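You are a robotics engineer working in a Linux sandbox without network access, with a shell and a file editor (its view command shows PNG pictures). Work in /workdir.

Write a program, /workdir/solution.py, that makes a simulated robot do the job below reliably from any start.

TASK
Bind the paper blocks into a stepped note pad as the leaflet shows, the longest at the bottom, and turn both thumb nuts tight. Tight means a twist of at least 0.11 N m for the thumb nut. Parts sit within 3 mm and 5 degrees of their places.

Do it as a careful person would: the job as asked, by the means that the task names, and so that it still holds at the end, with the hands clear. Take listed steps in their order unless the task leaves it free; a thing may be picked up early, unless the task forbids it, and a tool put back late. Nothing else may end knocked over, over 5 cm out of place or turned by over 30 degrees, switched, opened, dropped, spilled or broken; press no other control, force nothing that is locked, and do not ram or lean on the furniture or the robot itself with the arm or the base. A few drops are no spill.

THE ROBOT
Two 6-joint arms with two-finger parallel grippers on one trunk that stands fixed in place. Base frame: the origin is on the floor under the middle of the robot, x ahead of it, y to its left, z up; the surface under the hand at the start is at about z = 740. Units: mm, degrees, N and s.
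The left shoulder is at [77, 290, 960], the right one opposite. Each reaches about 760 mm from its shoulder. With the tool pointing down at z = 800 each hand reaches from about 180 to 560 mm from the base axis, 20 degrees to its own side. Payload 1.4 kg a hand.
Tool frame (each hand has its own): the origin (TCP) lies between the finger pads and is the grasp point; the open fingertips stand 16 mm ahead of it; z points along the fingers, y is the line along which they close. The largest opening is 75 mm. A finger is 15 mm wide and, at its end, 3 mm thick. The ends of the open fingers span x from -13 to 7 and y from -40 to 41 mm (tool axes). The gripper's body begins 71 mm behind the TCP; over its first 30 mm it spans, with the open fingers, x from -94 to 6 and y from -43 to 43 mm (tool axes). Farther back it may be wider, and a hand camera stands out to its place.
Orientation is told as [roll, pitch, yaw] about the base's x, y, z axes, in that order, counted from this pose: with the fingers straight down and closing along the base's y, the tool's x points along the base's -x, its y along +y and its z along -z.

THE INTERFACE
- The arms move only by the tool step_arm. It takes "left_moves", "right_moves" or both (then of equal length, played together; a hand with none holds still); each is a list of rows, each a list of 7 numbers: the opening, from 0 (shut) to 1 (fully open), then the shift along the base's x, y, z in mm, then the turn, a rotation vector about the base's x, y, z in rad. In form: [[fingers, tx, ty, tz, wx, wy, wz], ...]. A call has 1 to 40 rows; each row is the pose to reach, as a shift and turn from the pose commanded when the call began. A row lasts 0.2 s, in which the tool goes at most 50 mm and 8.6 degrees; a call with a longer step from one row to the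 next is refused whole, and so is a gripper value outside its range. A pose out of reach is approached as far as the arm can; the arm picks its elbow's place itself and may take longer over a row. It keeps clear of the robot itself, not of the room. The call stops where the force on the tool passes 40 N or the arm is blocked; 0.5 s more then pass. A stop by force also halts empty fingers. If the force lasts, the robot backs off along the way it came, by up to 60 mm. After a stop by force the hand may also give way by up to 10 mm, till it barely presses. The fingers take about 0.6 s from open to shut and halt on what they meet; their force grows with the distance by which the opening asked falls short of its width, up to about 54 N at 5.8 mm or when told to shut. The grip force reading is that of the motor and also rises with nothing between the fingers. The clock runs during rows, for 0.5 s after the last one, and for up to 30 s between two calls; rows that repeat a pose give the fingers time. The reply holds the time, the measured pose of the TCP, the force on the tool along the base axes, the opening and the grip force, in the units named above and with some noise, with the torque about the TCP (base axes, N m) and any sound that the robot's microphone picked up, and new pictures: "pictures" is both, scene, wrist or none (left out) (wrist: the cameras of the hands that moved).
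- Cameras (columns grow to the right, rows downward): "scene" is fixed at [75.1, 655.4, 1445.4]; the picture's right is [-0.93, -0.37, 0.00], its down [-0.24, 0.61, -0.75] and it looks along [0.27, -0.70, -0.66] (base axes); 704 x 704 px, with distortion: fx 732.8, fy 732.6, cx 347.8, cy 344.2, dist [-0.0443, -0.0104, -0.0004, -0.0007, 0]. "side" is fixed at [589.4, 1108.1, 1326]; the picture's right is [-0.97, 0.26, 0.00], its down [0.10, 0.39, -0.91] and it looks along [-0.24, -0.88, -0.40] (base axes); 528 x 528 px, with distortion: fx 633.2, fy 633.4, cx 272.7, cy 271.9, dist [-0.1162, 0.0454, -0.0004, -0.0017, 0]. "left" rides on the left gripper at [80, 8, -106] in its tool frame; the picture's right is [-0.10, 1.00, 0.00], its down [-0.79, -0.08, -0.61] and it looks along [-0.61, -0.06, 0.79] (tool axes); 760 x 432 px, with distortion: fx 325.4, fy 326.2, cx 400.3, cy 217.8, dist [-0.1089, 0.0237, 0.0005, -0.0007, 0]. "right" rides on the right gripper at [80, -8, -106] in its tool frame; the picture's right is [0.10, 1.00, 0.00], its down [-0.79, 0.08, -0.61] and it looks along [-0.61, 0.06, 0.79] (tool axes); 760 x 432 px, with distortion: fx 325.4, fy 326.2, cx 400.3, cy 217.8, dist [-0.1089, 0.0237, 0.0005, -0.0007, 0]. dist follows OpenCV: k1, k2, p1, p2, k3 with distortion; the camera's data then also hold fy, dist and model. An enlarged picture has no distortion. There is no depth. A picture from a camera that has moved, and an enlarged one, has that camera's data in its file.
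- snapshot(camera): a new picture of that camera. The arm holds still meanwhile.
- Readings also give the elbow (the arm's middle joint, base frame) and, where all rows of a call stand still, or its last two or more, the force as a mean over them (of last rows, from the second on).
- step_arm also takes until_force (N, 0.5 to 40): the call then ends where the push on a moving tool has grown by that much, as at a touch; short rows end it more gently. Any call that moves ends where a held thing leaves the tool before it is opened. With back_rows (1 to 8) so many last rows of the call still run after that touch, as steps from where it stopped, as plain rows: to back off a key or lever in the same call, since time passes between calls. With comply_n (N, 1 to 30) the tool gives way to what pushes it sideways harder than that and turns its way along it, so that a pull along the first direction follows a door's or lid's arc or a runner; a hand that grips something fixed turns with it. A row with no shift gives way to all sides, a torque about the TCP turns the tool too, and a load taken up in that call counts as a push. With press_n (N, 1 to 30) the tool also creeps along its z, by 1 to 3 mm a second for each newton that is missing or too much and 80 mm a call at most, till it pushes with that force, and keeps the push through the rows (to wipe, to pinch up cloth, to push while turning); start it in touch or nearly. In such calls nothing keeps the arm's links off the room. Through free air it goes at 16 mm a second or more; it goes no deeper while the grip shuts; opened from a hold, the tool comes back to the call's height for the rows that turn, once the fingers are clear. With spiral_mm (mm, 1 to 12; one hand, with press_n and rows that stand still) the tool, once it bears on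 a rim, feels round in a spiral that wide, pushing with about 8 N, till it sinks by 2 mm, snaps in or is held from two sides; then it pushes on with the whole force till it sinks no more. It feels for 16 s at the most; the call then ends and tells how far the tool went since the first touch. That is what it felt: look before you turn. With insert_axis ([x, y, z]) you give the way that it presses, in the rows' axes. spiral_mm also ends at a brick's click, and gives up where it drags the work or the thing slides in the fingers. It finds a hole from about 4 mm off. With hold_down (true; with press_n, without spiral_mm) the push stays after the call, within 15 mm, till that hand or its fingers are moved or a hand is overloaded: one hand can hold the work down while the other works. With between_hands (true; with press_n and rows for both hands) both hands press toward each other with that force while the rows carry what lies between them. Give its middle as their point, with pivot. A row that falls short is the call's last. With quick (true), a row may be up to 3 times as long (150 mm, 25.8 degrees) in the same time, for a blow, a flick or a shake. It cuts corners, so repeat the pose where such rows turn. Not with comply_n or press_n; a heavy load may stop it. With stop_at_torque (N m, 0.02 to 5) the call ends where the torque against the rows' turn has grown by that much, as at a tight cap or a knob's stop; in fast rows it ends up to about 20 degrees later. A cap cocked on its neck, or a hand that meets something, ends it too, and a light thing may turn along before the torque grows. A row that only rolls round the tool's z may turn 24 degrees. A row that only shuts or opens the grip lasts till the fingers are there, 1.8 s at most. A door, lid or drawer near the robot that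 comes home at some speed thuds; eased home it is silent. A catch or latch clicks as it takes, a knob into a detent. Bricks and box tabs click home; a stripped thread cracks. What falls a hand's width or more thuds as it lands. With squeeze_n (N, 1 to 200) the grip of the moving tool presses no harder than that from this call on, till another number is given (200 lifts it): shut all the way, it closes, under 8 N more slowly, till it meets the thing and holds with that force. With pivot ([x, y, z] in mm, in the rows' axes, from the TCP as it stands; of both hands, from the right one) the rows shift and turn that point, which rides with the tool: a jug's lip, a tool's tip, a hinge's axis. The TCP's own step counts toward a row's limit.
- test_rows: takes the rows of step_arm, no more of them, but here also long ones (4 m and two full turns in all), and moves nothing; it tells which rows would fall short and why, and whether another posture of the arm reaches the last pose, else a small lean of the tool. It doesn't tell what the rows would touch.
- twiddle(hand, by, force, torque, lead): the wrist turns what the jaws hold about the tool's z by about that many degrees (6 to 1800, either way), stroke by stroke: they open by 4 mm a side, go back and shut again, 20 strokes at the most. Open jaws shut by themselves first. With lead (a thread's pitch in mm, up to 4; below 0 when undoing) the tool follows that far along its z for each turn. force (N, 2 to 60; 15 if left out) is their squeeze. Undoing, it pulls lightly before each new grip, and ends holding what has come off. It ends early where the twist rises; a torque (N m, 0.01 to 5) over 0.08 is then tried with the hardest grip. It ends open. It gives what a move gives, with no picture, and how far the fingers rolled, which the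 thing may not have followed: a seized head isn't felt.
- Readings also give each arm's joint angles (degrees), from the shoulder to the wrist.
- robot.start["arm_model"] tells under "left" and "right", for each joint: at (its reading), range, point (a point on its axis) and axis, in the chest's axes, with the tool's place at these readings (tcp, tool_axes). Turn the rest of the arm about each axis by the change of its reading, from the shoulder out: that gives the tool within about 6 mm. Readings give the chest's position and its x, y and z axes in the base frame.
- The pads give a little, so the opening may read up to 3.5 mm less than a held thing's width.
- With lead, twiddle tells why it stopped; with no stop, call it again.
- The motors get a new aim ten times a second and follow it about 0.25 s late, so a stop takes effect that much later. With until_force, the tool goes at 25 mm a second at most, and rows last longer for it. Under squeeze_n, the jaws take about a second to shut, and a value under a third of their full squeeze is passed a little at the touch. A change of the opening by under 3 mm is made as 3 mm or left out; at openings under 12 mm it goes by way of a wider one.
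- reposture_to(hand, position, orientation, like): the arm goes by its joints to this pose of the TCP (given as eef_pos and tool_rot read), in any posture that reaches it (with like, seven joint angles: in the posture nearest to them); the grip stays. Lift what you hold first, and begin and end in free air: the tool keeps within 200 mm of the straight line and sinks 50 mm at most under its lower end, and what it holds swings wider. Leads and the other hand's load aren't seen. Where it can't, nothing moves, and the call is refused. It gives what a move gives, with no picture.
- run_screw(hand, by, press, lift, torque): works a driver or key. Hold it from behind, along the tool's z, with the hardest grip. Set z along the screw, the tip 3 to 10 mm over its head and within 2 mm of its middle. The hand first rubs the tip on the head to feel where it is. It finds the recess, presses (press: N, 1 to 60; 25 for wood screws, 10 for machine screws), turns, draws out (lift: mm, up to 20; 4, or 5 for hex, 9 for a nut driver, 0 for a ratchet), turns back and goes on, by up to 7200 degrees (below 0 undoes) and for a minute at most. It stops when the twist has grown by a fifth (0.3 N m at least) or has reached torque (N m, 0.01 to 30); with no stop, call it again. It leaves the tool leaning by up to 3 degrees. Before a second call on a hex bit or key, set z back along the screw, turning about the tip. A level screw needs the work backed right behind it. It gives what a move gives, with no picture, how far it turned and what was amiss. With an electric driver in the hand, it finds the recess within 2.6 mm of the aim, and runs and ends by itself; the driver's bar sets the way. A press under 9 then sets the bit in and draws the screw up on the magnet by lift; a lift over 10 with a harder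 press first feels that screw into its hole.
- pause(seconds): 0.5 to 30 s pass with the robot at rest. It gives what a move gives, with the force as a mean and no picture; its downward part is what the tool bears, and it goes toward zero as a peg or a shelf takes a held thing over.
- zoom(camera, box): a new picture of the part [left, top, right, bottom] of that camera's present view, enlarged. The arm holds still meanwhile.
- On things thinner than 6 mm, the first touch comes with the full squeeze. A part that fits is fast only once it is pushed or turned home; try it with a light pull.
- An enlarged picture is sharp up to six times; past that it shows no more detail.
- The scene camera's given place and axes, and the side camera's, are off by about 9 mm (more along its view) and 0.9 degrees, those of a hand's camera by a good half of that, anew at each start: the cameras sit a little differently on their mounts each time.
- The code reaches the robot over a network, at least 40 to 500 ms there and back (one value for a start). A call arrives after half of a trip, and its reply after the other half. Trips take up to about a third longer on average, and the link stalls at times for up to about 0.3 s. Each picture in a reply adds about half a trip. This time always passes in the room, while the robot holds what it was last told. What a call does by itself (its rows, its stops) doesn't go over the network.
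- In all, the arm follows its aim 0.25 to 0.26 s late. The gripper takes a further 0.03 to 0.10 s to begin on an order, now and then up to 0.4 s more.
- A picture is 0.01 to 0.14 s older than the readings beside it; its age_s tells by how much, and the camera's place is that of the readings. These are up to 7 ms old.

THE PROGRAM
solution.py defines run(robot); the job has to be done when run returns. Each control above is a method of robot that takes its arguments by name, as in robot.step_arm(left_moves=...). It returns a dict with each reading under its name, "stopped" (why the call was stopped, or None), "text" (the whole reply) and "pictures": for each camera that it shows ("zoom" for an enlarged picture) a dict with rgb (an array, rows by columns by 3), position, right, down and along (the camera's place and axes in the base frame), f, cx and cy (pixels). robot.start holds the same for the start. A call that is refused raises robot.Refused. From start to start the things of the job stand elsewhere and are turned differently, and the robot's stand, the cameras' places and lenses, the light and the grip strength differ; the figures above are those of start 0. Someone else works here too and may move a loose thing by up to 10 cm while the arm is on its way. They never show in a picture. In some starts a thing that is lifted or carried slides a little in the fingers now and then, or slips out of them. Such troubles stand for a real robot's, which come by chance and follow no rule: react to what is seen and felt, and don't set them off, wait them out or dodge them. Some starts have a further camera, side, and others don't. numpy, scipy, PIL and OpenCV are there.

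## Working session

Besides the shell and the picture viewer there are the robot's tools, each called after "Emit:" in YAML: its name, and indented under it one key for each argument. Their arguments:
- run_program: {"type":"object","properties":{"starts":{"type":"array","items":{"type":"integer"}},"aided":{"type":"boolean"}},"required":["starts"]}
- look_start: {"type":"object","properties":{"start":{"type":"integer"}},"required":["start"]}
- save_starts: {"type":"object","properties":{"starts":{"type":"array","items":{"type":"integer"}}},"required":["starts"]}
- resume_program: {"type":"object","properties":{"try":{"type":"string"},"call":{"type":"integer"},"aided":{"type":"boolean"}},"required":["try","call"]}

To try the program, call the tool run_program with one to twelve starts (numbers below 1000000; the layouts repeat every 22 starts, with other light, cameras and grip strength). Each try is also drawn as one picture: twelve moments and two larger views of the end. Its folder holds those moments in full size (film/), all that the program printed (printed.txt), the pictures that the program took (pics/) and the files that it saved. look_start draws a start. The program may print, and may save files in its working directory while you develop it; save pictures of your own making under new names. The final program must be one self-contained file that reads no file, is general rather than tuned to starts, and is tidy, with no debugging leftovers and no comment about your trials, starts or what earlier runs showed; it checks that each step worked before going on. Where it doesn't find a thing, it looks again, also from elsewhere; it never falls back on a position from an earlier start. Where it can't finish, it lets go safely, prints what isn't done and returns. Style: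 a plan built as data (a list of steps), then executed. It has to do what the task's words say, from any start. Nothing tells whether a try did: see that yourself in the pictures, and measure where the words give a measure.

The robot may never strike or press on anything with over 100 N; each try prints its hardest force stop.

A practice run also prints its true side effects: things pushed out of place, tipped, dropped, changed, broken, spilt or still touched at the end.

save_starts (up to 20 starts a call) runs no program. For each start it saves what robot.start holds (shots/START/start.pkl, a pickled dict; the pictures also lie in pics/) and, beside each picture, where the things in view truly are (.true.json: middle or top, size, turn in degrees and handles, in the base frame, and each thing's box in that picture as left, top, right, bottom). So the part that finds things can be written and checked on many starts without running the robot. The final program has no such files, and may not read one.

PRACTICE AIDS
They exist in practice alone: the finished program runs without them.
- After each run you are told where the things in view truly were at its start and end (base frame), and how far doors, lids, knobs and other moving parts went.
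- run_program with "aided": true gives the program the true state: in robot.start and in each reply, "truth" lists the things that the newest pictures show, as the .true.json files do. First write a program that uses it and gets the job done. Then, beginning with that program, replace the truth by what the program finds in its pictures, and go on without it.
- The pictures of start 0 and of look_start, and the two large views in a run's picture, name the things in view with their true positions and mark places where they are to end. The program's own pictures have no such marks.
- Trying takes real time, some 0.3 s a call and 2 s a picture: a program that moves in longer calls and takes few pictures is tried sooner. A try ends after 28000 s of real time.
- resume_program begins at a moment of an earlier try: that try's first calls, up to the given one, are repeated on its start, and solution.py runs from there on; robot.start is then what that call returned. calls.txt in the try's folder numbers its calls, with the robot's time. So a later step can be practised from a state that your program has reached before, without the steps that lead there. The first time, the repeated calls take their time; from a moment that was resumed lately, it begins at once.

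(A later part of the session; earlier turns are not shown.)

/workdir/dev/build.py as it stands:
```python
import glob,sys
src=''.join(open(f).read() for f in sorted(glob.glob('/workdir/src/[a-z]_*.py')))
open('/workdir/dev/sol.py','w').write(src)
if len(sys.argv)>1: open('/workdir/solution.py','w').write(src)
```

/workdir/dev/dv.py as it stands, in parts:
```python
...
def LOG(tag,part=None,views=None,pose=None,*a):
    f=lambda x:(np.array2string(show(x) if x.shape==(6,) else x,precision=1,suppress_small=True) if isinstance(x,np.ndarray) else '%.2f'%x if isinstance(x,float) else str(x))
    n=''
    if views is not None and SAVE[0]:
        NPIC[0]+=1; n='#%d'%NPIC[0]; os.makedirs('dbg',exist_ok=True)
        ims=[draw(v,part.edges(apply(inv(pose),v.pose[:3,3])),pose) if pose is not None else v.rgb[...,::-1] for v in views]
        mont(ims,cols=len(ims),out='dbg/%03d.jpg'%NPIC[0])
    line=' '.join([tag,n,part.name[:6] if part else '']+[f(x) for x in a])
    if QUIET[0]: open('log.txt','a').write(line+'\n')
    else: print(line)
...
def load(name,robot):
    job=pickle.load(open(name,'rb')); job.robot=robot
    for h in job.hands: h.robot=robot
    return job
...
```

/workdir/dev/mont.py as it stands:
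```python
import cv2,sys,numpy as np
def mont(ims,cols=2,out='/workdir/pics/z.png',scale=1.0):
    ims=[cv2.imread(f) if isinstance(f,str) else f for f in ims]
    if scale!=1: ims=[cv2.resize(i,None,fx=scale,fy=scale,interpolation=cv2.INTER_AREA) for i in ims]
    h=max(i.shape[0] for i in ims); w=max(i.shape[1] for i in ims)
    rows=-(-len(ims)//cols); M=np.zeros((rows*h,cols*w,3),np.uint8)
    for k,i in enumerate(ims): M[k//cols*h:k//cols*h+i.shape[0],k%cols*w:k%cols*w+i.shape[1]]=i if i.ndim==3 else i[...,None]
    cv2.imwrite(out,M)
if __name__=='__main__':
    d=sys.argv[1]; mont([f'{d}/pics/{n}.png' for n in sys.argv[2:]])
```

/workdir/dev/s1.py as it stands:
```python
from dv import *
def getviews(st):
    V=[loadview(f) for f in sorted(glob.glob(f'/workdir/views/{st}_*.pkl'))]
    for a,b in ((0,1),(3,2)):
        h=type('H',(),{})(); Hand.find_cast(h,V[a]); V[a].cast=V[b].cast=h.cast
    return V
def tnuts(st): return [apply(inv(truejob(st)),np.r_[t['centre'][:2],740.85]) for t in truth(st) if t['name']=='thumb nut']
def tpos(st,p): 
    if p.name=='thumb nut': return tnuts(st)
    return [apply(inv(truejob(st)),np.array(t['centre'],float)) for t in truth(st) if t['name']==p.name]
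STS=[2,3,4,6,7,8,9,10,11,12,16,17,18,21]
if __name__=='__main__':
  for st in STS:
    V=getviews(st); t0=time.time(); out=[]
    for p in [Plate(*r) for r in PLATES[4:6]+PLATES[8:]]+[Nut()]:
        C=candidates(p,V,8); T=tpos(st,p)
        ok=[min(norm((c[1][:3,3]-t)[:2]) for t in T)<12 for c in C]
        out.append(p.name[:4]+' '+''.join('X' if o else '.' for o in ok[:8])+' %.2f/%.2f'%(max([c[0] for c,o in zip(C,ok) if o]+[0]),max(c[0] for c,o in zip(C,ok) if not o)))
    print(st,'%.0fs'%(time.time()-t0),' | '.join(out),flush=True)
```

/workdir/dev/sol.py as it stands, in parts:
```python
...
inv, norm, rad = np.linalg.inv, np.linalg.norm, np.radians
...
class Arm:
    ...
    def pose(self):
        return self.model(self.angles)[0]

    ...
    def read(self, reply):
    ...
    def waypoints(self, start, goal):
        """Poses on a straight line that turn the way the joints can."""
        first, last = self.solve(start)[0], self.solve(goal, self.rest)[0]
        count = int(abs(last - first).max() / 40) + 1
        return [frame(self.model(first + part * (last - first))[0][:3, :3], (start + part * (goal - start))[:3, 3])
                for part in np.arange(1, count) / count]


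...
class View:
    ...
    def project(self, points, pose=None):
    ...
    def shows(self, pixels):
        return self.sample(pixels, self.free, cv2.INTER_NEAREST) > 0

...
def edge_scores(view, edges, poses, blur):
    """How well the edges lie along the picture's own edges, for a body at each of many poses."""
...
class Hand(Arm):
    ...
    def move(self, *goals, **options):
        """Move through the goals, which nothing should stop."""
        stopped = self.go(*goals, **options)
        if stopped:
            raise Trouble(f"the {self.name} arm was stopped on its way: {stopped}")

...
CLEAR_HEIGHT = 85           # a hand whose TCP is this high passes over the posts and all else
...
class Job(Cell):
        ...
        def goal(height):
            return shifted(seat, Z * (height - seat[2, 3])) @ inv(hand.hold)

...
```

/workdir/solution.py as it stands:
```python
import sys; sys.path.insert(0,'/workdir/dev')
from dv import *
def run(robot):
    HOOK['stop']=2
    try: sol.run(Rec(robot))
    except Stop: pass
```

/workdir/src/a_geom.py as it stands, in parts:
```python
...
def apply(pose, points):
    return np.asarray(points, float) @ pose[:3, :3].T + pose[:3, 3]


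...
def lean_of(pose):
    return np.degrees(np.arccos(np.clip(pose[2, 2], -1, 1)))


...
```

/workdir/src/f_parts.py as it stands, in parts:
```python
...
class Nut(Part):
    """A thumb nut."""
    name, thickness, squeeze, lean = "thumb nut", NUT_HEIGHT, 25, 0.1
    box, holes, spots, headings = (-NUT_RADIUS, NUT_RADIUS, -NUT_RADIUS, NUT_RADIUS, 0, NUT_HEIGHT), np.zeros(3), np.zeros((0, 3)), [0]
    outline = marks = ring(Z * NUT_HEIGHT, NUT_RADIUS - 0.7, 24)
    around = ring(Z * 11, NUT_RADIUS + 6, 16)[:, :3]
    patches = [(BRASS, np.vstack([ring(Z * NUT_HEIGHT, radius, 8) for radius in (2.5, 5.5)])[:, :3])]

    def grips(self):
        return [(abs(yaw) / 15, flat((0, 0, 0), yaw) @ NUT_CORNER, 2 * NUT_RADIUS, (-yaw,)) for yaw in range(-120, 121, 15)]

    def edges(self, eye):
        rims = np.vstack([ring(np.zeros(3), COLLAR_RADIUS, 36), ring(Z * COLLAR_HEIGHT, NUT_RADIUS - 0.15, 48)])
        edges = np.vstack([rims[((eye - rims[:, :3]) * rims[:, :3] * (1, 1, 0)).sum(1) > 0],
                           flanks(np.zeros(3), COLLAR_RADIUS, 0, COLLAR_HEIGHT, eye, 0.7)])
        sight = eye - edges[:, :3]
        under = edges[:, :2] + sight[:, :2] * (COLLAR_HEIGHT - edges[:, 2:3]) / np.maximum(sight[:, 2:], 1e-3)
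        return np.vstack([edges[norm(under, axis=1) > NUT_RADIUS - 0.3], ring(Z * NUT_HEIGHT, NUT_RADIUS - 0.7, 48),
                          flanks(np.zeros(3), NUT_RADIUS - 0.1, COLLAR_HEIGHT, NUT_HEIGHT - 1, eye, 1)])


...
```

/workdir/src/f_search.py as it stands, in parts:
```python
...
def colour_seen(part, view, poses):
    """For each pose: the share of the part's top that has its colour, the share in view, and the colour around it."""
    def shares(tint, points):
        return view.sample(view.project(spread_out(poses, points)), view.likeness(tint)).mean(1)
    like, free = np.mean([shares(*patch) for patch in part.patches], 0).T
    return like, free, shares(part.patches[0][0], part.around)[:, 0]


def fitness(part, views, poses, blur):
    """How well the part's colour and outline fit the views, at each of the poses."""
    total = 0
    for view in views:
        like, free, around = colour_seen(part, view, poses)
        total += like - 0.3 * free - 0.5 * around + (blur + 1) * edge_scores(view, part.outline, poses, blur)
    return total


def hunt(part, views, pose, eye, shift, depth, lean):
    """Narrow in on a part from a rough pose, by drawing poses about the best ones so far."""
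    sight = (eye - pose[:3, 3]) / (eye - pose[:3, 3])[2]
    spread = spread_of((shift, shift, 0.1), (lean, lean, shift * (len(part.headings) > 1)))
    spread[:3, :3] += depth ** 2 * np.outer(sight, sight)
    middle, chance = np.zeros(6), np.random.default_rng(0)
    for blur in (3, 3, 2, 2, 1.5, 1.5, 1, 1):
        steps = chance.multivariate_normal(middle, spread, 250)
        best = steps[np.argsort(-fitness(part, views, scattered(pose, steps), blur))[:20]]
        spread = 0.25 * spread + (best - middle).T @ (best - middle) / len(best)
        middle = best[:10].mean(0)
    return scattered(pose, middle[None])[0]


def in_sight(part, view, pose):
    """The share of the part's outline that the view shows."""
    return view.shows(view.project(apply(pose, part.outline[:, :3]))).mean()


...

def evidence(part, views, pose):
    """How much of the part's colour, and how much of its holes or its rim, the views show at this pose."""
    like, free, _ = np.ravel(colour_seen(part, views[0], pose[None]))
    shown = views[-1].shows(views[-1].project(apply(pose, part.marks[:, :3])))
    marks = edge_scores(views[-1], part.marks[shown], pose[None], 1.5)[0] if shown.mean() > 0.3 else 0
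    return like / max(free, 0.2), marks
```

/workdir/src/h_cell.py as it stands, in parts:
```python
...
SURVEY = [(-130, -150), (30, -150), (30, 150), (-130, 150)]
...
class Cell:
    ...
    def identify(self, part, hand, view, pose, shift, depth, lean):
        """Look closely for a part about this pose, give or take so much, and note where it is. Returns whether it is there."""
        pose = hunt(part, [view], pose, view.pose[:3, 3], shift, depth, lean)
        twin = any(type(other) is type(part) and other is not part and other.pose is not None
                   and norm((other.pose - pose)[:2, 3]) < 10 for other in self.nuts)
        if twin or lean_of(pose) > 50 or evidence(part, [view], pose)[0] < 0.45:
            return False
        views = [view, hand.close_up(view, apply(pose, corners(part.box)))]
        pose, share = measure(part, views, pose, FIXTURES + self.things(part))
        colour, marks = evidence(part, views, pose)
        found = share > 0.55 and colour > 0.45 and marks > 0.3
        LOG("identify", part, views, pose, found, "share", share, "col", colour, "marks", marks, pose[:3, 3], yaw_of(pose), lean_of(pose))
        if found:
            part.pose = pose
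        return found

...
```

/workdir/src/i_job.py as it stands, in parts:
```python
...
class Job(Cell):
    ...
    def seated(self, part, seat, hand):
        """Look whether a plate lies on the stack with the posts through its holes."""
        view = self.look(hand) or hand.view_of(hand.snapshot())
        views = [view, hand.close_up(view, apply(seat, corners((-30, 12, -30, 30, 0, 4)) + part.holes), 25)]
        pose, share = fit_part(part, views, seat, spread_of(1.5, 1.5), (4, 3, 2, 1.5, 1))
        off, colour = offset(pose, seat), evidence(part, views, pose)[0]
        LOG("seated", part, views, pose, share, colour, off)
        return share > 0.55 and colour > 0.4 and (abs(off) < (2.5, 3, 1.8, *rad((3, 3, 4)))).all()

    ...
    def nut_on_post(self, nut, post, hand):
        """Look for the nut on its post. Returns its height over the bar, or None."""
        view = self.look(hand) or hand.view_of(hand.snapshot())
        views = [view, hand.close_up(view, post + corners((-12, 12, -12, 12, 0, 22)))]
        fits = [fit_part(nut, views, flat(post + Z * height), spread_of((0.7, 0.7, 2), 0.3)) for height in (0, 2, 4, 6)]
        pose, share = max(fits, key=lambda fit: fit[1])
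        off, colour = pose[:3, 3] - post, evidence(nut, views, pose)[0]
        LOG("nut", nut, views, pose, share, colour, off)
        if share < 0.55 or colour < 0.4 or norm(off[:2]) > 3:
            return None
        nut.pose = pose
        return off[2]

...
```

Emit:
run_program:
  starts: [7,11]

```text
start 7: the program crashed; ended at 0 s after 0 calls; force stops 0; side effects: none; picture: runs/031_start7/film.png
truly, at the start (base frame, mm): purple paper block middle [522.0, 163.0, 755.0], turned -89.0 degrees; blue paper block middle [526.0, -125.0, 755.0], turned -91.0 degrees; teal paper block middle [530.0, -45.0, 755.0], turned -89.0 degrees; green paper block middle [534.0, 246.0, 755.0], turned -91.0 degrees; yellow paper block middle [538.0, -209.0, 755.0], turned -89.0 degrees; orange paper block middle [385.0, 165.0, 755.0], turned -91.0 degrees; red paper block middle [389.0, -126.0, 755.0], turned -89.0 degrees; pink paper block middle [550.0, 328.0, 755.0], turned -91.0 degrees; front cover middle [397.0, 246.0, 755.0], turned -89.0 degrees; binding bar middle [439.0, -166.0, 752.0], turned -120.0 degrees; thumb nut middle [364.0, 37.0, 747.0], turned -18.0 degrees; thumb nut middle [363.0, 77.0, 747.0], turned -178.0 degrees; back board middle [493.0, 60.0, 763.0], turned -90.0 degrees; leaflet middle [691.0, 73.0, 873.0], turned -90.0 degrees; green tape roll middle [455.0, 450.0, 747.0], turned -90.0 degrees
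truly, at the end (base frame, mm): purple paper block middle [522.0, 163.0, 755.0], turned -89.0 degrees; blue paper block middle [526.0, -125.0, 755.0], turned -91.0 degrees; teal paper block middle [530.0, -45.0, 755.0], turned -89.0 degrees; green paper block middle [534.0, 246.0, 755.0], turned -91.0 degrees; yellow paper block middle [538.0, -209.0, 755.0], turned -89.0 degrees; orange paper block middle [385.0, 165.0, 755.0], turned -91.0 degrees; red paper block middle [389.0, -126.0, 755.0], turned -89.0 degrees; pink paper block middle [550.0, 328.0, 755.0], turned -91.0 degrees; front cover middle [397.0, 246.0, 755.0], turned -89.0 degrees; binding bar middle [439.0, -166.0, 752.0], turned -120.0 degrees; thumb nut middle [364.0, 37.0, 747.0], turned -18.0 degrees; thumb nut middle [363.0, 77.0, 747.0], turned -178.0 degrees; back board middle [493.0, 60.0, 763.0], turned -90.0 degrees; leaflet middle [691.0, 73.0, 873.0], turned -90.0 degrees; green tape roll middle [455.0, 450.0, 747.0], turned -90.0 degrees
Traceback (most recent call last):
  File "solution.py", line 5, in run
    try: sol.run(Rec(robot))
         ~~~~~~~^^^^^^^^^^^^
  File "/workdir/dev/sol.py", line 1487, in run
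    action(*arguments)
    ~~~~~~^^^^^^^^^^^^
  File "/workdir/dev/sol.py", line 1167, in find_jig
    self.park(hand)
    ~~~~~~~~~^^^^^^
  File "/workdir/dev/sol.py", line 1110, in park
    self.travel(hand, hand.to_job @ tool((250, 20 + 320 * hand.way, 970)))
    ~~~~~~~~~~~^^^^^^^^^^^^^^^^^^^^^^^^^^^^^^^^^^^^^^^^^^^^^^^^^^^^^^^^^^^
  File "/workdir/dev/sol.py", line 1119, in travel
    stops = [start] * (pose[2, 3] < CLEAR_HEIGHT) + hand.waypoints(start, end) + [end] * (goal[2, 3] < CLEAR_HEIGHT)
            ~~~~~~~~^~~~~~~~~~~~~~~~~~~~~~~~~~~~~
TypeError: can't multiply sequence by non-int of type 'numpy.bool'

start 11: the program crashed; ended at 0 s after 0 calls; force stops 0; side effects: none; picture: runs/031_start11/film.png
truly, at the start (base frame, mm): purple paper block middle [522.0, 63.0, 755.0], turned -89.0 degrees; blue paper block middle [526.0, -225.0, 755.0], turned -91.0 degrees; teal paper block middle [530.0, -145.0, 755.0], turned -89.0 degrees; green paper block middle [534.0, 146.0, 755.0], turned -91.0 degrees; yellow paper block middle [538.0, -309.0, 755.0], turned -89.0 degrees; orange paper block middle [385.0, 65.0, 755.0], turned -91.0 degrees; red paper block middle [389.0, -226.0, 755.0], turned -89.0 degrees; pink paper block middle [550.0, 228.0, 755.0], turned -91.0 degrees; front cover middle [397.0, 146.0, 755.0], turned -89.0 degrees; binding bar middle [535.0, -358.0, 752.0], turned -127.0 degrees; thumb nut middle [469.0, 14.0, 747.0], turned -5.0 degrees; thumb nut middle [358.0, -24.0, 747.0], turned -31.0 degrees; back board middle [493.0, -40.0, 763.0], turned -90.0 degrees; green tape roll middle [455.0, 350.0, 747.0], turned -90.0 degrees; blue tape roll middle [390.0, 425.0, 747.0], turned -90.0 degrees;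 leaflet middle [691.0, -40.0, 873.0], turned -90.0 degrees
truly, at the end (base frame, mm): purple paper block middle [522.0, 63.0, 755.0], turned -89.0 degrees; blue paper block middle [526.0, -225.0, 755.0], turned -91.0 degrees; teal paper block middle [530.0, -145.0, 755.0], turned -89.0 degrees; green paper block middle [534.0, 146.0, 755.0], turned -91.0 degrees; yellow paper block middle [538.0, -309.0, 755.0], turned -89.0 degrees; orange paper block middle [385.0, 65.0, 755.0], turned -91.0 degrees; red paper block middle [389.0, -226.0, 755.0], turned -89.0 degrees; pink paper block middle [550.0, 228.0, 755.0], turned -91.0 degrees; front cover middle [397.0, 146.0, 755.0], turned -89.0 degrees; binding bar middle [535.0, -358.0, 752.0], turned -127.0 degrees; thumb nut middle [469.0, 14.0, 747.0], turned -5.0 degrees; thumb nut middle [358.0, -24.0, 747.0], turned -31.0 degrees; back board middle [493.0, -40.0, 763.0], turned -90.0 degrees; green tape roll middle [455.0, 350.0, 747.0], turned -90.0 degrees; blue tape roll middle [390.0, 425.0, 747.0], turned -90.0 degrees; leaflet middle [691.0, -40.0, 873.0], turned -90.0 degrees
Traceback (most recent call last):
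  File "solution.py", line 5, in run
    try: sol.run(Rec(robot))
         ~~~~~~~^^^^^^^^^^^^
  File "/workdir/dev/sol.py", line 1487, in run
    action(*arguments)
    ~~~~~~^^^^^^^^^^^^
  File "/workdir/dev/sol.py", line 1167, in find_jig
    self.park(hand)
    ~~~~~~~~~^^^^^^
  File "/workdir/dev/sol.py", line 1110, in park
    self.travel(hand, hand.to_job @ tool((250, 20 + 320 * hand.way, 970)))
    ~~~~~~~~~~~^^^^^^^^^^^^^^^^^^^^^^^^^^^^^^^^^^^^^^^^^^^^^^^^^^^^^^^^^^^
  File "/workdir/dev/sol.py", line 1119, in travel
    stops = [start] * (pose[2, 3] < CLEAR_HEIGHT) + hand.waypoints(start, end) + [end] * (goal[2, 3] < CLEAR_HEIGHT)
            ~~~~~~~~^~~~~~~~~~~~~~~~~~~~~~~~~~~~~
TypeError: can't multiply sequence by non-int of type 'numpy.bool'
```

```bash
cd /workdir; wc -l src/*; python3 - <<'E'
def sub(f,a,b):
    s=open(f).read(); assert a in s,(f,a); open(f,'w').write(s.replace(a,b))
sub('src/h_cell.py','''        stops = [start] * (pose[2, 3] < CLEAR_HEIGHT) + hand.waypoints(start, end) + [end] * (goal[2, 3] < CLEAR_HEIGHT)
        hand.move(*stops, goal, **options)''','''        rise, drop = ([high] if low[2, 3] < CLEAR_HEIGHT else [] for low, high in ((pose, start), (goal, end)))
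        hand.move(*rise, *hand.waypoints(start, end), *drop, goal, **options)''')
E
python3 dev/build.py; python3 -m pyflakes dev/sol.py 2>/dev/null | head
```

```text
   91 src/a_geom.py
  216 src/b_arm.py
  224 src/c_view.py
  112 src/d_jig.py
  111 src/e_hand.py
  104 src/f_parts.py
  119 src/f_search.py
  102 src/g_room.py
  134 src/h_cell.py
  283 src/i_job.py
 1496 total
```

Emit:
run_program:
  starts: [7]

```text
start 7: the program ran to its end; ended at 56 s after 46 calls; force stops 0; side effects: none; picture: runs/032_start7/film.png
truly, at the start (base frame, mm): purple paper block middle [522.0, 163.0, 755.0], turned -89.0 degrees; blue paper block middle [526.0, -125.0, 755.0], turned -91.0 degrees; teal paper block middle [530.0, -45.0, 755.0], turned -89.0 degrees; green paper block middle [534.0, 246.0, 755.0], turned -91.0 degrees; yellow paper block middle [538.0, -209.0, 755.0], turned -89.0 degrees; orange paper block middle [385.0, 165.0, 755.0], turned -91.0 degrees; red paper block middle [389.0, -126.0, 755.0], turned -89.0 degrees; pink paper block middle [550.0, 328.0, 755.0], turned -91.0 degrees; front cover middle [397.0, 246.0, 755.0], turned -89.0 degrees; binding bar middle [439.0, -166.0, 752.0], turned -120.0 degrees; thumb nut middle [364.0, 37.0, 747.0], turned -18.0 degrees; thumb nut middle [363.0, 77.0, 747.0], turned -178.0 degrees; back board middle [493.0, 60.0, 763.0], turned -90.0 degrees; leaflet middle [691.0, 73.0, 873.0], turned -90.0 degrees; green tape roll middle [455.0, 450.0, 747.0], turned -90.0 degrees
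truly, at the end (base frame, mm): purple paper block middle [522.0, 163.0, 755.0], turned -89.0 degrees; blue paper block middle [526.0, -125.0, 755.0], turned -91.0 degrees; teal paper block middle [530.0, -45.0, 755.0], turned -89.0 degrees; green paper block middle [534.0, 246.0, 755.0], turned -91.0 degrees; yellow paper block middle [538.0, -209.0, 755.0], turned -89.0 degrees; orange paper block middle [385.0, 165.0, 755.0], turned -91.0 degrees; red paper block middle [389.0, -126.0, 755.0], turned -89.0 degrees; pink paper block middle [550.0, 328.0, 755.0], turned -91.0 degrees; front cover middle [397.0, 246.0, 755.0], turned -89.0 degrees; binding bar middle [439.0, -166.0, 752.0], turned -120.0 degrees; thumb nut middle [364.0, 37.0, 747.0], turned -18.0 degrees; thumb nut middle [363.0, 77.0, 747.0], turned -178.0 degrees; back board middle [493.0, 60.0, 763.0], turned -90.0 degrees; green tape roll middle [455.0, 450.0, 747.0], turned -90.0 degrees; blue tape roll middle [390.0, 525.0, 747.0], turned -90.0 degrees; leaflet middle [691.0, 73.0, 873.0], turned -90.0 degrees
```

```bash
cd /workdir; cat runs/032_start7/log.txt
```

```text
== 0 find the jig  call 0 t 0  
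jig   (np.float64(1.81), [485.0, 55.0], 0) (np.float64(1.1), [480.0, 425.0], 0) (np.float64(0.65), [485.0, -45.0], 0) (np.float64(0.61), [485.0, -315.0], 0)
fingers   left 0.79
fingers   right 0.73
== 1 find the parts  call 13 t 19  
identify #1 purple False share 0.36 col 0.52541643 marks 0.51 [ -9.6 113.7   4. ] 179.40 0.87
identify #2 blue p True share 0.80 col 0.8951964 marks 0.61 [  33.2 -184.7   14. ] -0.91 0.26
identify #3 teal p True share 0.80 col 0.84221953 marks 0.67 [  37.2 -104.3   13.9] 1.20 0.23
identify #4 green  True share 0.75 col 0.8632838 marks 0.61 [ 41.1 187.7  14. ] -0.51 0.16
identify #5 orange True share 0.74 col 0.9824639 marks 0.55 [-108.2  105.8   13.9] -1.23 0.14
identify #6 red pa True share 0.80 col 0.92095613 marks 0.45 [-104.1 -185.9   13.9] 0.49 0.20
identify #7 pink p True share 0.69 col 0.92629945 marks 0.69 [ 56.7 269.9  14. ] -0.73 0.21
identify #8 front  False share 0.58 col 0.95168495 marks 0.17 [-94.6 181.2  11.1] -4.96 13.78
identify #9 front  True share 0.68 col 0.47222754 marks 0.92 [-100.   147.1   23. ] -94.37 39.76
identify #10 bindin False share 0.45 col 0.6435362 marks -0.00 [-106.5  148.6   12.2] 86.98 11.71
identify #11 thumb  True share 0.61 col 0.9143271 marks 0.44 [-129.8  -22.1    0.9] 0.01 0.06
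identify #12 thumb  True share 0.58 col 0.9244066 marks 0.43 [-131.2   17.2    0.8] 0.01 0.06
identify #13 purple True share 0.76 col 0.6603257 marks 0.60 [ 28.4 104.2  13.9] 0.85 0.35
identify #14 yellow True share 0.80 col 0.9269765 marks 0.67 [  45.5 -268.1   14. ] 0.90 0.06
identify #15 bindin False share 0.31 col 0.5782701 marks 0.13 [51.6 -6.4 14.2] -2.26 20.97
identify #16 bindin False share 0.44 col 0.48135805 marks 0.41 [  41.1 -228.6   13. ] 86.13 36.66
identify #17 bindin False share 0.45 col 0.82787883 marks -0.00 [-46.7 104.    2. ] -0.19 5.49
identify #18 bindin False share 0.32 col 0.5714313 marks 0.10 [  45.4 -225.8    9.3] 87.53 28.90
identify #19 bindin False share 0.40 col 0.8846466 marks 0.29 [ -51.3 -223.     7.6] 140.69 33.77
identify #20 bindin False share 0.45 col 0.9611743 marks 0.49 [-73.8 186.7  15. ] 0.94 0.03
identify #21 bindin True share 0.76 col 0.97544914 marks 0.70 [ -54.5 -225.3    9.7] 149.74 14.22
== 2 put the purple paper block on the posts  call 46 t 59  
```

```bash
cd /workdir; python3 -c "
import sys; sys.path.insert(0,'dev')
from mont import mont
mont(['runs/032_start7/dbg/%03d.jpg'%k for k in (8,9,11,20)],cols=1,scale=0.8)"
```

```text
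(no output)
```

View /workdir/pics/z.png

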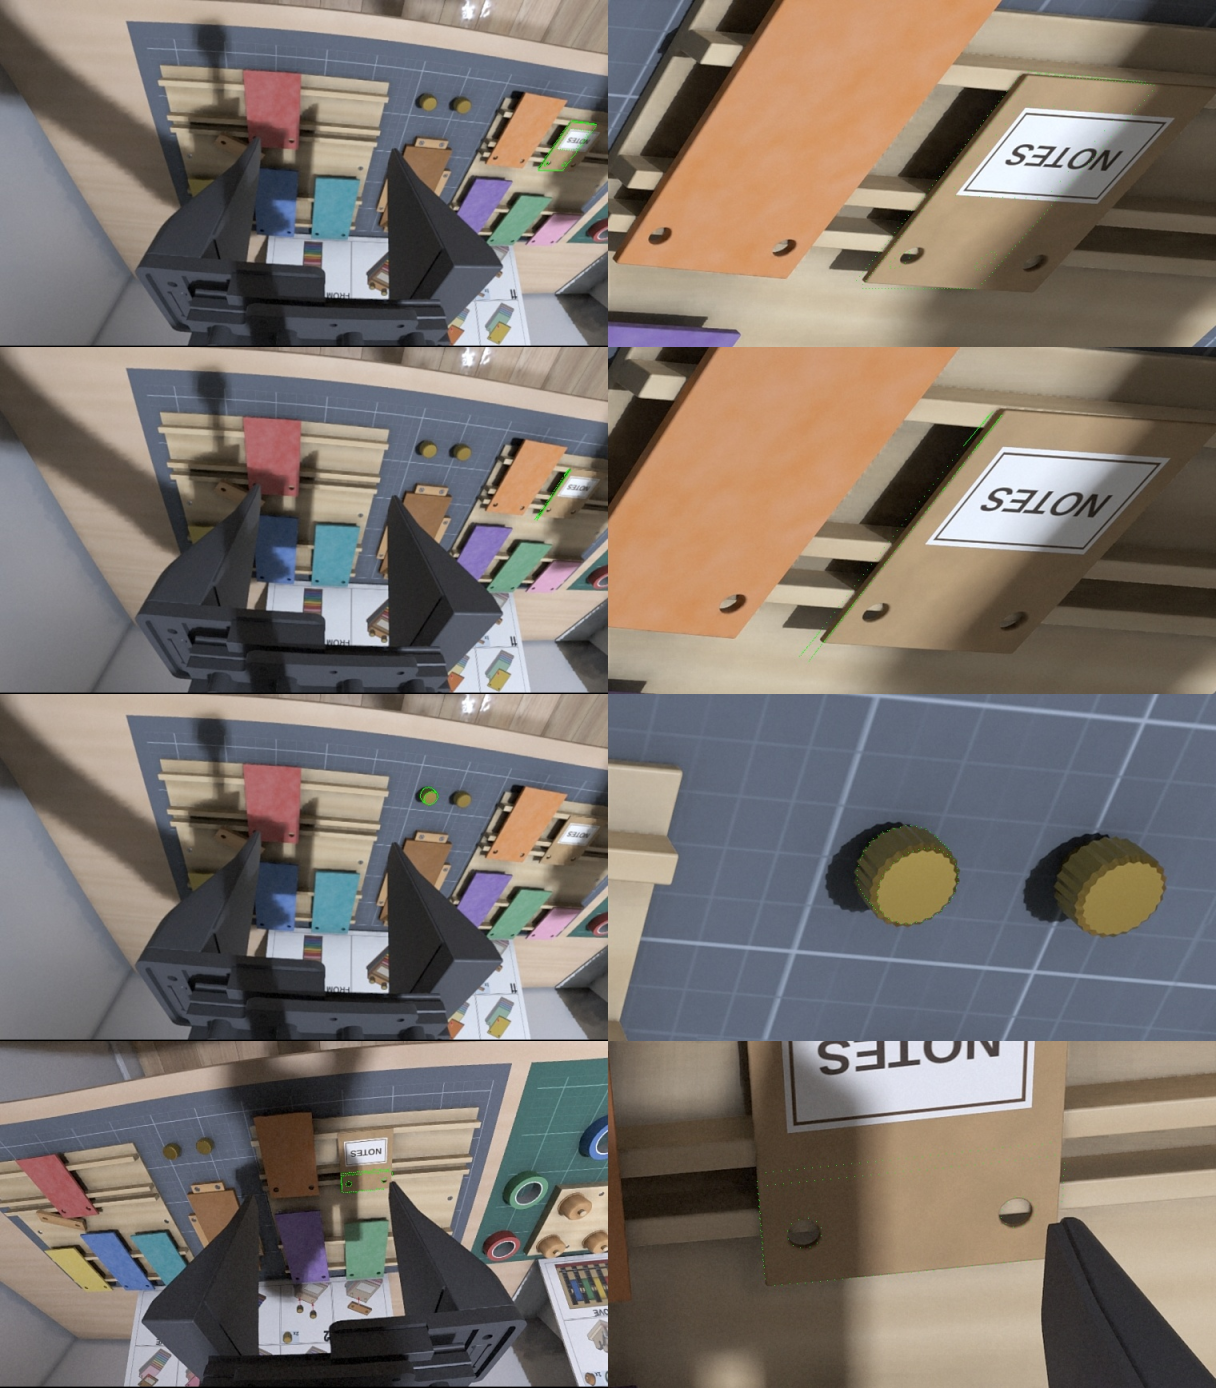

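```bash
cd /workdir; python3 - <<'E'
def sub(f,a,b):
    s=open(f).read(); assert a in s,(f,a); open(f,'w').write(s.replace(a,b))
sub('src/f_search.py','''    total = 0
    for view in views:
        like, free, around = colour_seen(part, view, poses)
        total += like - 0.3 * free - 0.5 * around + (blur + 1) * edge_scores(view, part.outline, poses, blur)
    return total
''','''    like, free, around = colour_seen(part, view, poses)
    leaning = np.arccos(np.minimum(poses[:, 2, 2], 1))
    return like - 0.3 * free - 0.5 * around + (blur + 1) * edge_scores(view, part.outline, poses, blur) - 0.5 * leaning
''')
sub('src/f_search.py','def fitness(part, views, poses, blur):\n    """How well the part\'s colour and outline fit the views,','def fitness(part, view, poses, blur):\n    """How well the part\'s colour and outline fit the view,')
sub('src/f_search.py','''def hunt(part, views, pose, eye, shift, depth, lean):''','''def hunt(part, view, pose, shift, depth, lean):''')
sub('src/f_search.py','''    sight = (eye - pose[:3, 3]) / (eye - pose[:3, 3])[2]
''','''    sight = (view.pose - pose)[:3, 3] / (view.pose - pose)[2, 3]
''')
sub('src/f_search.py','fitness(part, views, scattered','fitness(part, view, scattered')
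sub('src/f_search.py','''    """The share of the part's outline that the view shows."""
    return view.shows(view.project(apply(pose, part.outline[:, :3]))).mean()
''','''    """The share of the part's outline that the view shows; nothing if the part is seen at a flat angle."""
    sight = (view.pose - pose)[:3, 3]
    facing = sight @ pose[:3, 2] > 0.4 * norm(sight) and abs(sight @ view.pose[:3, 0]) < 0.62 * norm(sight)
    return facing * view.shows(view.project(apply(pose, part.outline[:, :3]))).mean()
''')
s=open('src/f_search.py').read()
i=s.index('def evidence')
s=s[:i]+'''def colour_share(part, view, pose):
    like, free, _ = np.ravel(colour_seen(part, view, pose[None]))
    return like / max(free, 0.2)


def faintest(part, view, pose):
    """How clearly the view shows the faintest of the part's sides and holes."""
    scores = []
    for edges in np.split(part.outline, range(12, len(part.outline), 12))[:6]:
        shown = view.shows(view.project(apply(pose, edges[:, :3])))
        if shown.mean() > 0.5:
            scores.append(edge_scores(view, edges[shown], pose[None], 1.5)[0])
    LOG("   sides", None, None, None, np.round(np.array(scores) * 100).astype(int))
    return min(scores, default=0)
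'''
open('src/f_search.py','w').write(s)
s=open('src/h_cell.py').read()
s=s.replace("hunt(part, [view], pose, view.pose[:3, 3], shift, depth, lean)","hunt(part, view, pose, shift, depth, lean)")
s=s.replace("if twin or lean_of(pose) > 50 or evidence(part, [view], pose)[0] < 0.45:","if twin or in_sight(part, view, pose) < 0.4 or colour_share(part, view, pose) < 0.45:")
s=s.replace('''        colour, marks = evidence(part, views, pose)
        found = share > 0.55 and colour > 0.45 and marks > 0.3
''','''        colour, marks = colour_share(part, view, pose), faintest(part, views[1], pose)
        found = share > 0.5 and colour > 0.45 and marks > 0.05
''')
open('src/h_cell.py','w').write(s)
s=open('src/i_job.py').read()
s=s.replace("evidence(part, [view], pose)[0]","colour_share(part, view, pose)").replace("evidence(part, views, pose)[0]","colour_share(part, view, pose)").replace("evidence(nut, views, pose)[0]","colour_share(nut, view, pose)")
open('src/i_job.py','w').write(s)
sub('src/f_parts.py','outline = marks = ring','outline = ring')
sub('dev/dv.py',"'%.2f'%x if isinstance(x,float)","'%.2f'%x if isinstance(x,(float,np.floating))")
E
python3 dev/build.py; cat > dev/cmp.py <<'E'
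from s1 import *
# compare surveyed poses with truth
for d in sorted(glob.glob('/workdir/runs/%s_*'%sys.argv[1]),key=lambda d:int(d.split('start')[-1])):
    st=int(d.split('start')[-1]); f=d+'/job02.pkl'
    L=open(d+'/log.txt').read().split('\n'); 
    if not os.path.exists(f): print(st,'NO SURVEY'); continue
    job=pickle.load(open(f,'rb')); out=[]
    for p in job.parts:
        c=apply(p.pose,Z*p.thickness/2*(p.name!='thumb nut')); e=min((c-t for t in tpos(st,p)),key=norm)
        if norm(e[:2])>2 or abs(e[2])>1.5 or (lean_of(p.pose)>1): out.append('%s %s lean %.0f'%(p.name[:4],e.round(1),lean_of(p.pose)))
    print(st,[l for l in L if l.startswith('== 2')][0][-16:],out)
E
```

```text
(no output)
```

Emit:
run_program:
  starts: [25,28,31,32,33,38]

```text
start 25: the program ran to its end; ended at 64 s after 41 calls; force stops 0; side effects: none; picture: runs/033_start25/film.png
truly, at the start (base frame, mm): purple paper block middle [555.0, -254.0, 755.0], turned -134.0 degrees; blue paper block middle [354.0, -460.0, 755.0], turned -136.0 degrees; teal paper block middle [414.0, -407.0, 755.0], turned -134.0 degrees; green paper block middle [623.0, -203.0, 755.0], turned -136.0 degrees; yellow paper block middle [313.0, -537.0, 755.0], turned -134.0 degrees; orange paper block middle [459.0, -156.0, 755.0], turned -136.0 degrees; red paper block middle [256.0, -364.0, 755.0], turned -134.0 degrees; pink paper block middle [689.0, -157.0, 755.0], turned -135.0 degrees; front cover middle [525.0, -107.0, 755.0], turned -134.0 degrees; binding bar middle [357.0, -278.0, 742.0], turned 134.0 degrees; thumb nut middle [388.0, -191.0, 747.0], turned 49.0 degrees; thumb nut middle [294.0, -224.0, 747.0], turned -163.0 degrees; back board middle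 [462.0, -306.0, 763.0], turned -135.0 degrees; leaflet middle [602.0, -446.0, 873.0], turned -135.0 degrees
truly, at the end (base frame, mm): purple paper block middle [555.0, -254.0, 755.0], turned -134.0 degrees; blue paper block middle [354.0, -460.0, 755.0], turned -136.0 degrees; teal paper block middle [414.0, -407.0, 755.0], turned -134.0 degrees; green paper block middle [623.0, -203.0, 755.0], turned -136.0 degrees; yellow paper block middle [313.0, -537.0, 755.0], turned -134.0 degrees; orange paper block middle [459.0, -156.0, 755.0], turned -136.0 degrees; red paper block middle [256.0, -364.0, 755.0], turned -134.0 degrees; pink paper block middle [689.0, -157.0, 755.0], turned -135.0 degrees; front cover middle [525.0, -107.0, 755.0], turned -134.0 degrees; binding bar middle [357.0, -278.0, 742.0], turned 134.0 degrees; thumb nut middle [388.0, -191.0, 747.0], turned 49.0 degrees; thumb nut middle [294.0, -224.0, 747.0], turned -163.0 degrees; back board middle [462.0, -306.0, 763.0], turned -135.0 degrees; green tape roll middle [711.0, -4.0, 747.0], turned -135.0 degrees; red tape roll middle [779.0, -72.0, 747.0], turned -135.0 degrees; blue tape roll middle [718.0, 95.0, 747.0], turned -135.0 degrees

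start 28: the program ran to its end; ended at 65 s after 41 calls; force stops 0; side effects: none; picture: runs/033_start28/film.png
truly, at the start (base frame, mm): purple paper block middle [572.0, 163.0, 755.0], turned -89.0 degrees; blue paper block middle [576.0, -125.0, 755.0], turned -91.0 degrees; teal paper block middle [580.0, -45.0, 755.0], turned -89.0 degrees; green paper block middle [584.0, 246.0, 755.0], turned -91.0 degrees; yellow paper block middle [588.0, -209.0, 755.0], turned -89.0 degrees; orange paper block middle [435.0, 165.0, 755.0], turned -91.0 degrees; red paper block middle [439.0, -126.0, 755.0], turned -89.0 degrees; pink paper block middle [600.0, 328.0, 755.0], turned -91.0 degrees; front cover middle [447.0, 246.0, 755.0], turned -89.0 degrees; binding bar middle [405.0, -193.0, 754.0], turned -2.0 degrees; thumb nut middle [389.0, 91.0, 747.0], turned -117.0 degrees; thumb nut middle [377.0, 27.0, 747.0], turned 143.0 degrees; back board middle [543.0, 60.0, 763.0], turned -90.0 degrees; green tape roll middle [505.0, 450.0, 747.0], turned -90.0 degrees; blue tape roll middle [440.0, 525.0, 747.0], turned -90.0 degrees; red tape roll middle [602.0, 450.0, 747.0], turned -90.0 degrees
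truly, at the end (base frame, mm): purple paper block middle [572.0, 163.0, 755.0], turned -89.0 degrees; blue paper block middle [576.0, -125.0, 755.0], turned -91.0 degrees; teal paper block middle [580.0, -45.0, 755.0], turned -89.0 degrees; green paper block middle [584.0, 246.0, 755.0], turned -91.0 degrees; yellow paper block middle [588.0, -209.0, 755.0], turned -89.0 degrees; orange paper block middle [435.0, 165.0, 755.0], turned -91.0 degrees; red paper block middle [439.0, -126.0, 755.0], turned -89.0 degrees; pink paper block middle [600.0, 328.0, 755.0], turned -91.0 degrees; front cover middle [447.0, 246.0, 755.0], turned -89.0 degrees; binding bar middle [405.0, -193.0, 754.0], turned -2.0 degrees; thumb nut middle [389.0, 91.0, 747.0], turned -117.0 degrees; thumb nut middle [377.0, 27.0, 747.0], turned 143.0 degrees; back board middle [543.0, 60.0, 763.0], turned -90.0 degrees; green tape roll middle [505.0, 450.0, 747.0], turned -90.0 degrees; red tape roll middle [602.0, 450.0, 747.0], turned -90.0 degrees; blue tape roll middle [440.0, 525.0, 747.0], turned -90.0 degrees

start 31: the program ran to its end; ended at 90 s after 55 calls; force stops 0; side effects: none; picture: runs/033_start31/film.png
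truly, at the start (base frame, mm): purple paper block middle [522.0, 163.0, 755.0], turned -89.0 degrees; blue paper block middle [526.0, -125.0, 755.0], turned -91.0 degrees; teal paper block middle [530.0, -45.0, 755.0], turned -89.0 degrees; green paper block middle [534.0, 246.0, 755.0], turned -91.0 degrees; yellow paper block middle [538.0, -209.0, 755.0], turned -89.0 degrees; orange paper block middle [385.0, 165.0, 755.0], turned -91.0 degrees; red paper block middle [392.0, -135.0, 755.0], turned -89.0 degrees; pink paper block middle [550.0, 328.0, 755.0], turned -91.0 degrees; front cover middle [397.0, 246.0, 755.0], turned -89.0 degrees; binding bar middle [500.0, -168.0, 754.0], turned -1.0 degrees; thumb nut middle [385.0, 84.0, 747.0], turned -143.0 degrees; thumb nut middle [329.0, 48.0, 747.0], turned 58.0 degrees; back board middle [493.0, 60.0, 763.0], turned -90.0 degrees; leaflet middle [691.0, 60.0, 873.0], turned -90.0 degrees; green tape roll middle [455.0, 450.0, 747.0], turned -90.0 degrees; blue tape roll middle [390.0, 525.0, 747.0], turned -90.0 degrees
truly, at the end (base frame, mm): purple paper block middle [522.0, 163.0, 755.0], turned -89.0 degrees; blue paper block middle [526.0, -125.0, 755.0], turned -91.0 degrees; teal paper block middle [530.0, -45.0, 755.0], turned -89.0 degrees; green paper block middle [534.0, 246.0, 755.0], turned -91.0 degrees; yellow paper block middle [538.0, -209.0, 755.0], turned -89.0 degrees; orange paper block middle [385.0, 165.0, 755.0], turned -91.0 degrees; red paper block middle [392.0, -135.0, 755.0], turned -89.0 degrees; pink paper block middle [550.0, 328.0, 755.0], turned -91.0 degrees; front cover middle [397.0, 246.0, 755.0], turned -89.0 degrees; binding bar middle [500.0, -168.0, 754.0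], turned -1.0 degrees; thumb nut middle [385.0, 84.0, 747.0], turned -143.0 degrees; thumb nut middle [329.0, 48.0, 747.0], turned 58.0 degrees; green tape roll middle [455.0, 450.0, 747.0], turned -90.0 degrees; red tape roll middle [552.0, 450.0, 747.0], turned -90.0 degrees; back board middle [493.0, 60.0, 763.0], turned -90.0 degrees; wooden core middle [479.0, 522.0, 761.0], turned -90.0 degrees

start 32: the program ran to its end; ended at 63 s after 44 calls; force stops 0; side effects: none; picture: runs/033_start32/film.png
truly, at the start (base frame, mm): purple paper block middle [572.0, 113.0, 755.0], turned -89.0 degrees; blue paper block middle [569.0, -179.0, 755.0], turned -94.0 degrees; teal paper block middle [580.0, -95.0, 755.0], turned -89.0 degrees; green paper block middle [584.0, 196.0, 755.0], turned -91.0 degrees; yellow paper block middle [588.0, -259.0, 755.0], turned -89.0 degrees; orange paper block middle [435.0, 115.0, 755.0], turned -91.0 degrees; red paper block middle [439.0, -176.0, 755.0], turned -89.0 degrees; pink paper block middle [600.0, 278.0, 755.0], turned -91.0 degrees; front cover middle [447.0, 196.0, 755.0], turned -89.0 degrees; binding bar middle [501.0, -370.0, 742.0], turned 144.0 degrees; thumb nut middle [358.0, -92.0, 747.0], turned -88.0 degrees; thumb nut middle [385.0, -35.0, 747.0], turned -89.0 degrees; blue tape roll middle [440.0, 475.0, 747.0], turned -90.0 degrees; yellow tape roll middle [445.0, 565.0, 747.0], turned -90.0 degrees; green tape roll middle [505.0, 400.0, 747.0], turned -90.0 degrees; wooden core middle [529.0, 472.0, 761.0], turned -90.0 degrees
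truly, at the end (base frame, mm): purple paper block middle [572.0, 113.0, 755.0], turned -89.0 degrees; blue paper block middle [569.0, -179.0, 755.0], turned -94.0 degrees; teal paper block middle [580.0, -95.0, 755.0], turned -89.0 degrees; green paper block middle [584.0, 196.0, 755.0], turned -91.0 degrees; yellow paper block middle [588.0, -259.0, 755.0], turned -89.0 degrees; orange paper block middle [435.0, 115.0, 755.0], turned -91.0 degrees; red paper block middle [439.0, -176.0, 755.0], turned -89.0 degrees; pink paper block middle [600.0, 278.0, 755.0], turned -91.0 degrees; front cover middle [447.0, 196.0, 755.0], turned -89.0 degrees; binding bar middle [501.0, -370.0, 742.0], turned 144.0 degrees; thumb nut middle [358.0, -92.0, 747.0], turned -88.0 degrees; thumb nut middle [385.0, -35.0, 747.0], turned -89.0 degrees; back board middle [543.0, 10.0, 763.0], turned -90.0 degrees; green tape roll middle [505.0, 400.0, 747.0], turned -90.0 degrees; red tape roll middle [602.0, 400.0, 747.0], turned -90.0 degrees; blue tape roll middle [440.0, 475.0, 747.0], turned -90.0 degrees

start 33: the program ran to its end; ended at 66 s after 39 calls; force stops 0; side effects: none; picture: runs/033_start33/film.png
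truly, at the start (base frame, mm): purple paper block middle [522.0, 63.0, 755.0], turned -89.0 degrees; blue paper block middle [526.0, -225.0, 755.0], turned -91.0 degrees; teal paper block middle [530.0, -145.0, 755.0], turned -89.0 degrees; green paper block middle [534.0, 146.0, 755.0], turned -91.0 degrees; yellow paper block middle [538.0, -309.0, 755.0], turned -89.0 degrees; orange paper block middle [385.0, 65.0, 755.0], turned -91.0 degrees; red paper block middle [389.0, -226.0, 755.0], turned -89.0 degrees; pink paper block middle [550.0, 228.0, 755.0], turned -91.0 degrees; front cover middle [397.0, 146.0, 755.0], turned -89.0 degrees; binding bar middle [535.0, -358.0, 752.0], turned -127.0 degrees; thumb nut middle [469.0, 14.0, 747.0], turned -5.0 degrees; thumb nut middle [358.0, -24.0, 747.0], turned -31.0 degrees; blue tape roll middle [390.0, 425.0, 747.0], turned -90.0 degrees; yellow tape roll middle [395.0, 515.0, 747.0], turned -90.0 degrees; wooden core middle [479.0, 422.0, 761.0], turned -90.0 degrees; green tape roll middle [455.0, 350.0, 747.0], turned -90.0 degrees
truly, at the end (base frame, mm): purple paper block middle [522.0, 63.0, 755.0], turned -89.0 degrees; blue paper block middle [526.0, -225.0, 755.0], turned -91.0 degrees; teal paper block middle [530.0, -145.0, 755.0], turned -89.0 degrees; green paper block middle [534.0, 146.0, 755.0], turned -91.0 degrees; yellow paper block middle [538.0, -309.0, 755.0], turned -89.0 degrees; orange paper block middle [385.0, 65.0, 755.0], turned -91.0 degrees; red paper block middle [389.0, -226.0, 755.0], turned -89.0 degrees; pink paper block middle [550.0, 228.0, 755.0], turned -91.0 degrees; front cover middle [397.0, 146.0, 755.0], turned -89.0 degrees; binding bar middle [535.0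, -358.0, 752.0], turned -127.0 degrees; thumb nut middle [469.0, 14.0, 747.0], turned -5.0 degrees; thumb nut middle [358.0, -24.0, 747.0], turned -31.0 degrees; back board middle [493.0, -40.0, 763.0], turned -90.0 degrees; green tape roll middle [455.0, 350.0, 747.0], turned -90.0 degrees; red tape roll middle [552.0, 350.0, 747.0], turned -90.0 degrees; blue tape roll middle [390.0, 425.0, 747.0], turned -90.0 degrees

start 38: the program ran to its end; ended at 56 s after 38 calls; force stops 0; side effects: none; picture: runs/033_start38/film.png
truly, at the start (base frame, mm): purple paper block middle [522.0, 113.0, 755.0], turned -89.0 degrees; blue paper block middle [526.0, -175.0, 755.0], turned -91.0 degrees; teal paper block middle [530.0, -95.0, 755.0], turned -89.0 degrees; green paper block middle [522.0, 189.0, 755.0], turned -92.0 degrees; yellow paper block middle [538.0, -259.0, 755.0], turned -89.0 degrees; orange paper block middle [385.0, 115.0, 755.0], turned -91.0 degrees; red paper block middle [390.0, -192.0, 755.0], turned -89.0 degrees; pink paper block middle [551.0, 286.0, 755.0], turned -91.0 degrees; front cover middle [397.0, 196.0, 755.0], turned -89.0 degrees; binding bar middle [512.0, -276.0, 759.0], turned 111.0 degrees; thumb nut middle [357.0, -26.0, 747.0], turned -134.0 degrees; thumb nut middle [330.0, 52.0, 747.0], turned 44.0 degrees; blue tape roll middle [390.0, 475.0, 747.0], turned -90.0 degrees; yellow tape roll middle [395.0, 565.0, 747.0], turned -90.0 degrees; green tape roll middle [455.0, 400.0, 747.0], turned -90.0 degrees; wooden core middle [479.0, 472.0, 761.0], turned -90.0 degrees
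truly, at the end (base frame, mm): purple paper block middle [522.0, 113.0, 755.0], turned -89.0 degrees; blue paper block middle [526.0, -175.0, 755.0], turned -91.0 degrees; teal paper block middle [530.0, -95.0, 755.0], turned -89.0 degrees; green paper block middle [522.0, 189.0, 755.0], turned -92.0 degrees; yellow paper block middle [538.0, -259.0, 755.0], turned -89.0 degrees; orange paper block middle [385.0, 115.0, 755.0], turned -91.0 degrees; red paper block middle [390.0, -192.0, 755.0], turned -89.0 degrees; pink paper block middle [551.0, 286.0, 755.0], turned -91.0 degrees; front cover middle [397.0, 196.0, 755.0], turned -89.0 degrees; binding bar middle [512.0, -276.0, 759.0], turned 111.0 degrees; thumb nut middle [357.0, -26.0, 747.0], turned -134.0 degrees; thumb nut middle [330.0, 52.0, 747.0], turned 44.0 degrees; back board middle [493.0, 10.0, 763.0], turned -90.0 degrees; green tape roll middle [455.0, 400.0, 747.0], turned -90.0 degrees; red tape roll middle [552.0, 400.0, 747.0], turned -90.0 degrees; blue tape roll middle [390.0, 475.0, 747.0], turned -90.0 degrees
```

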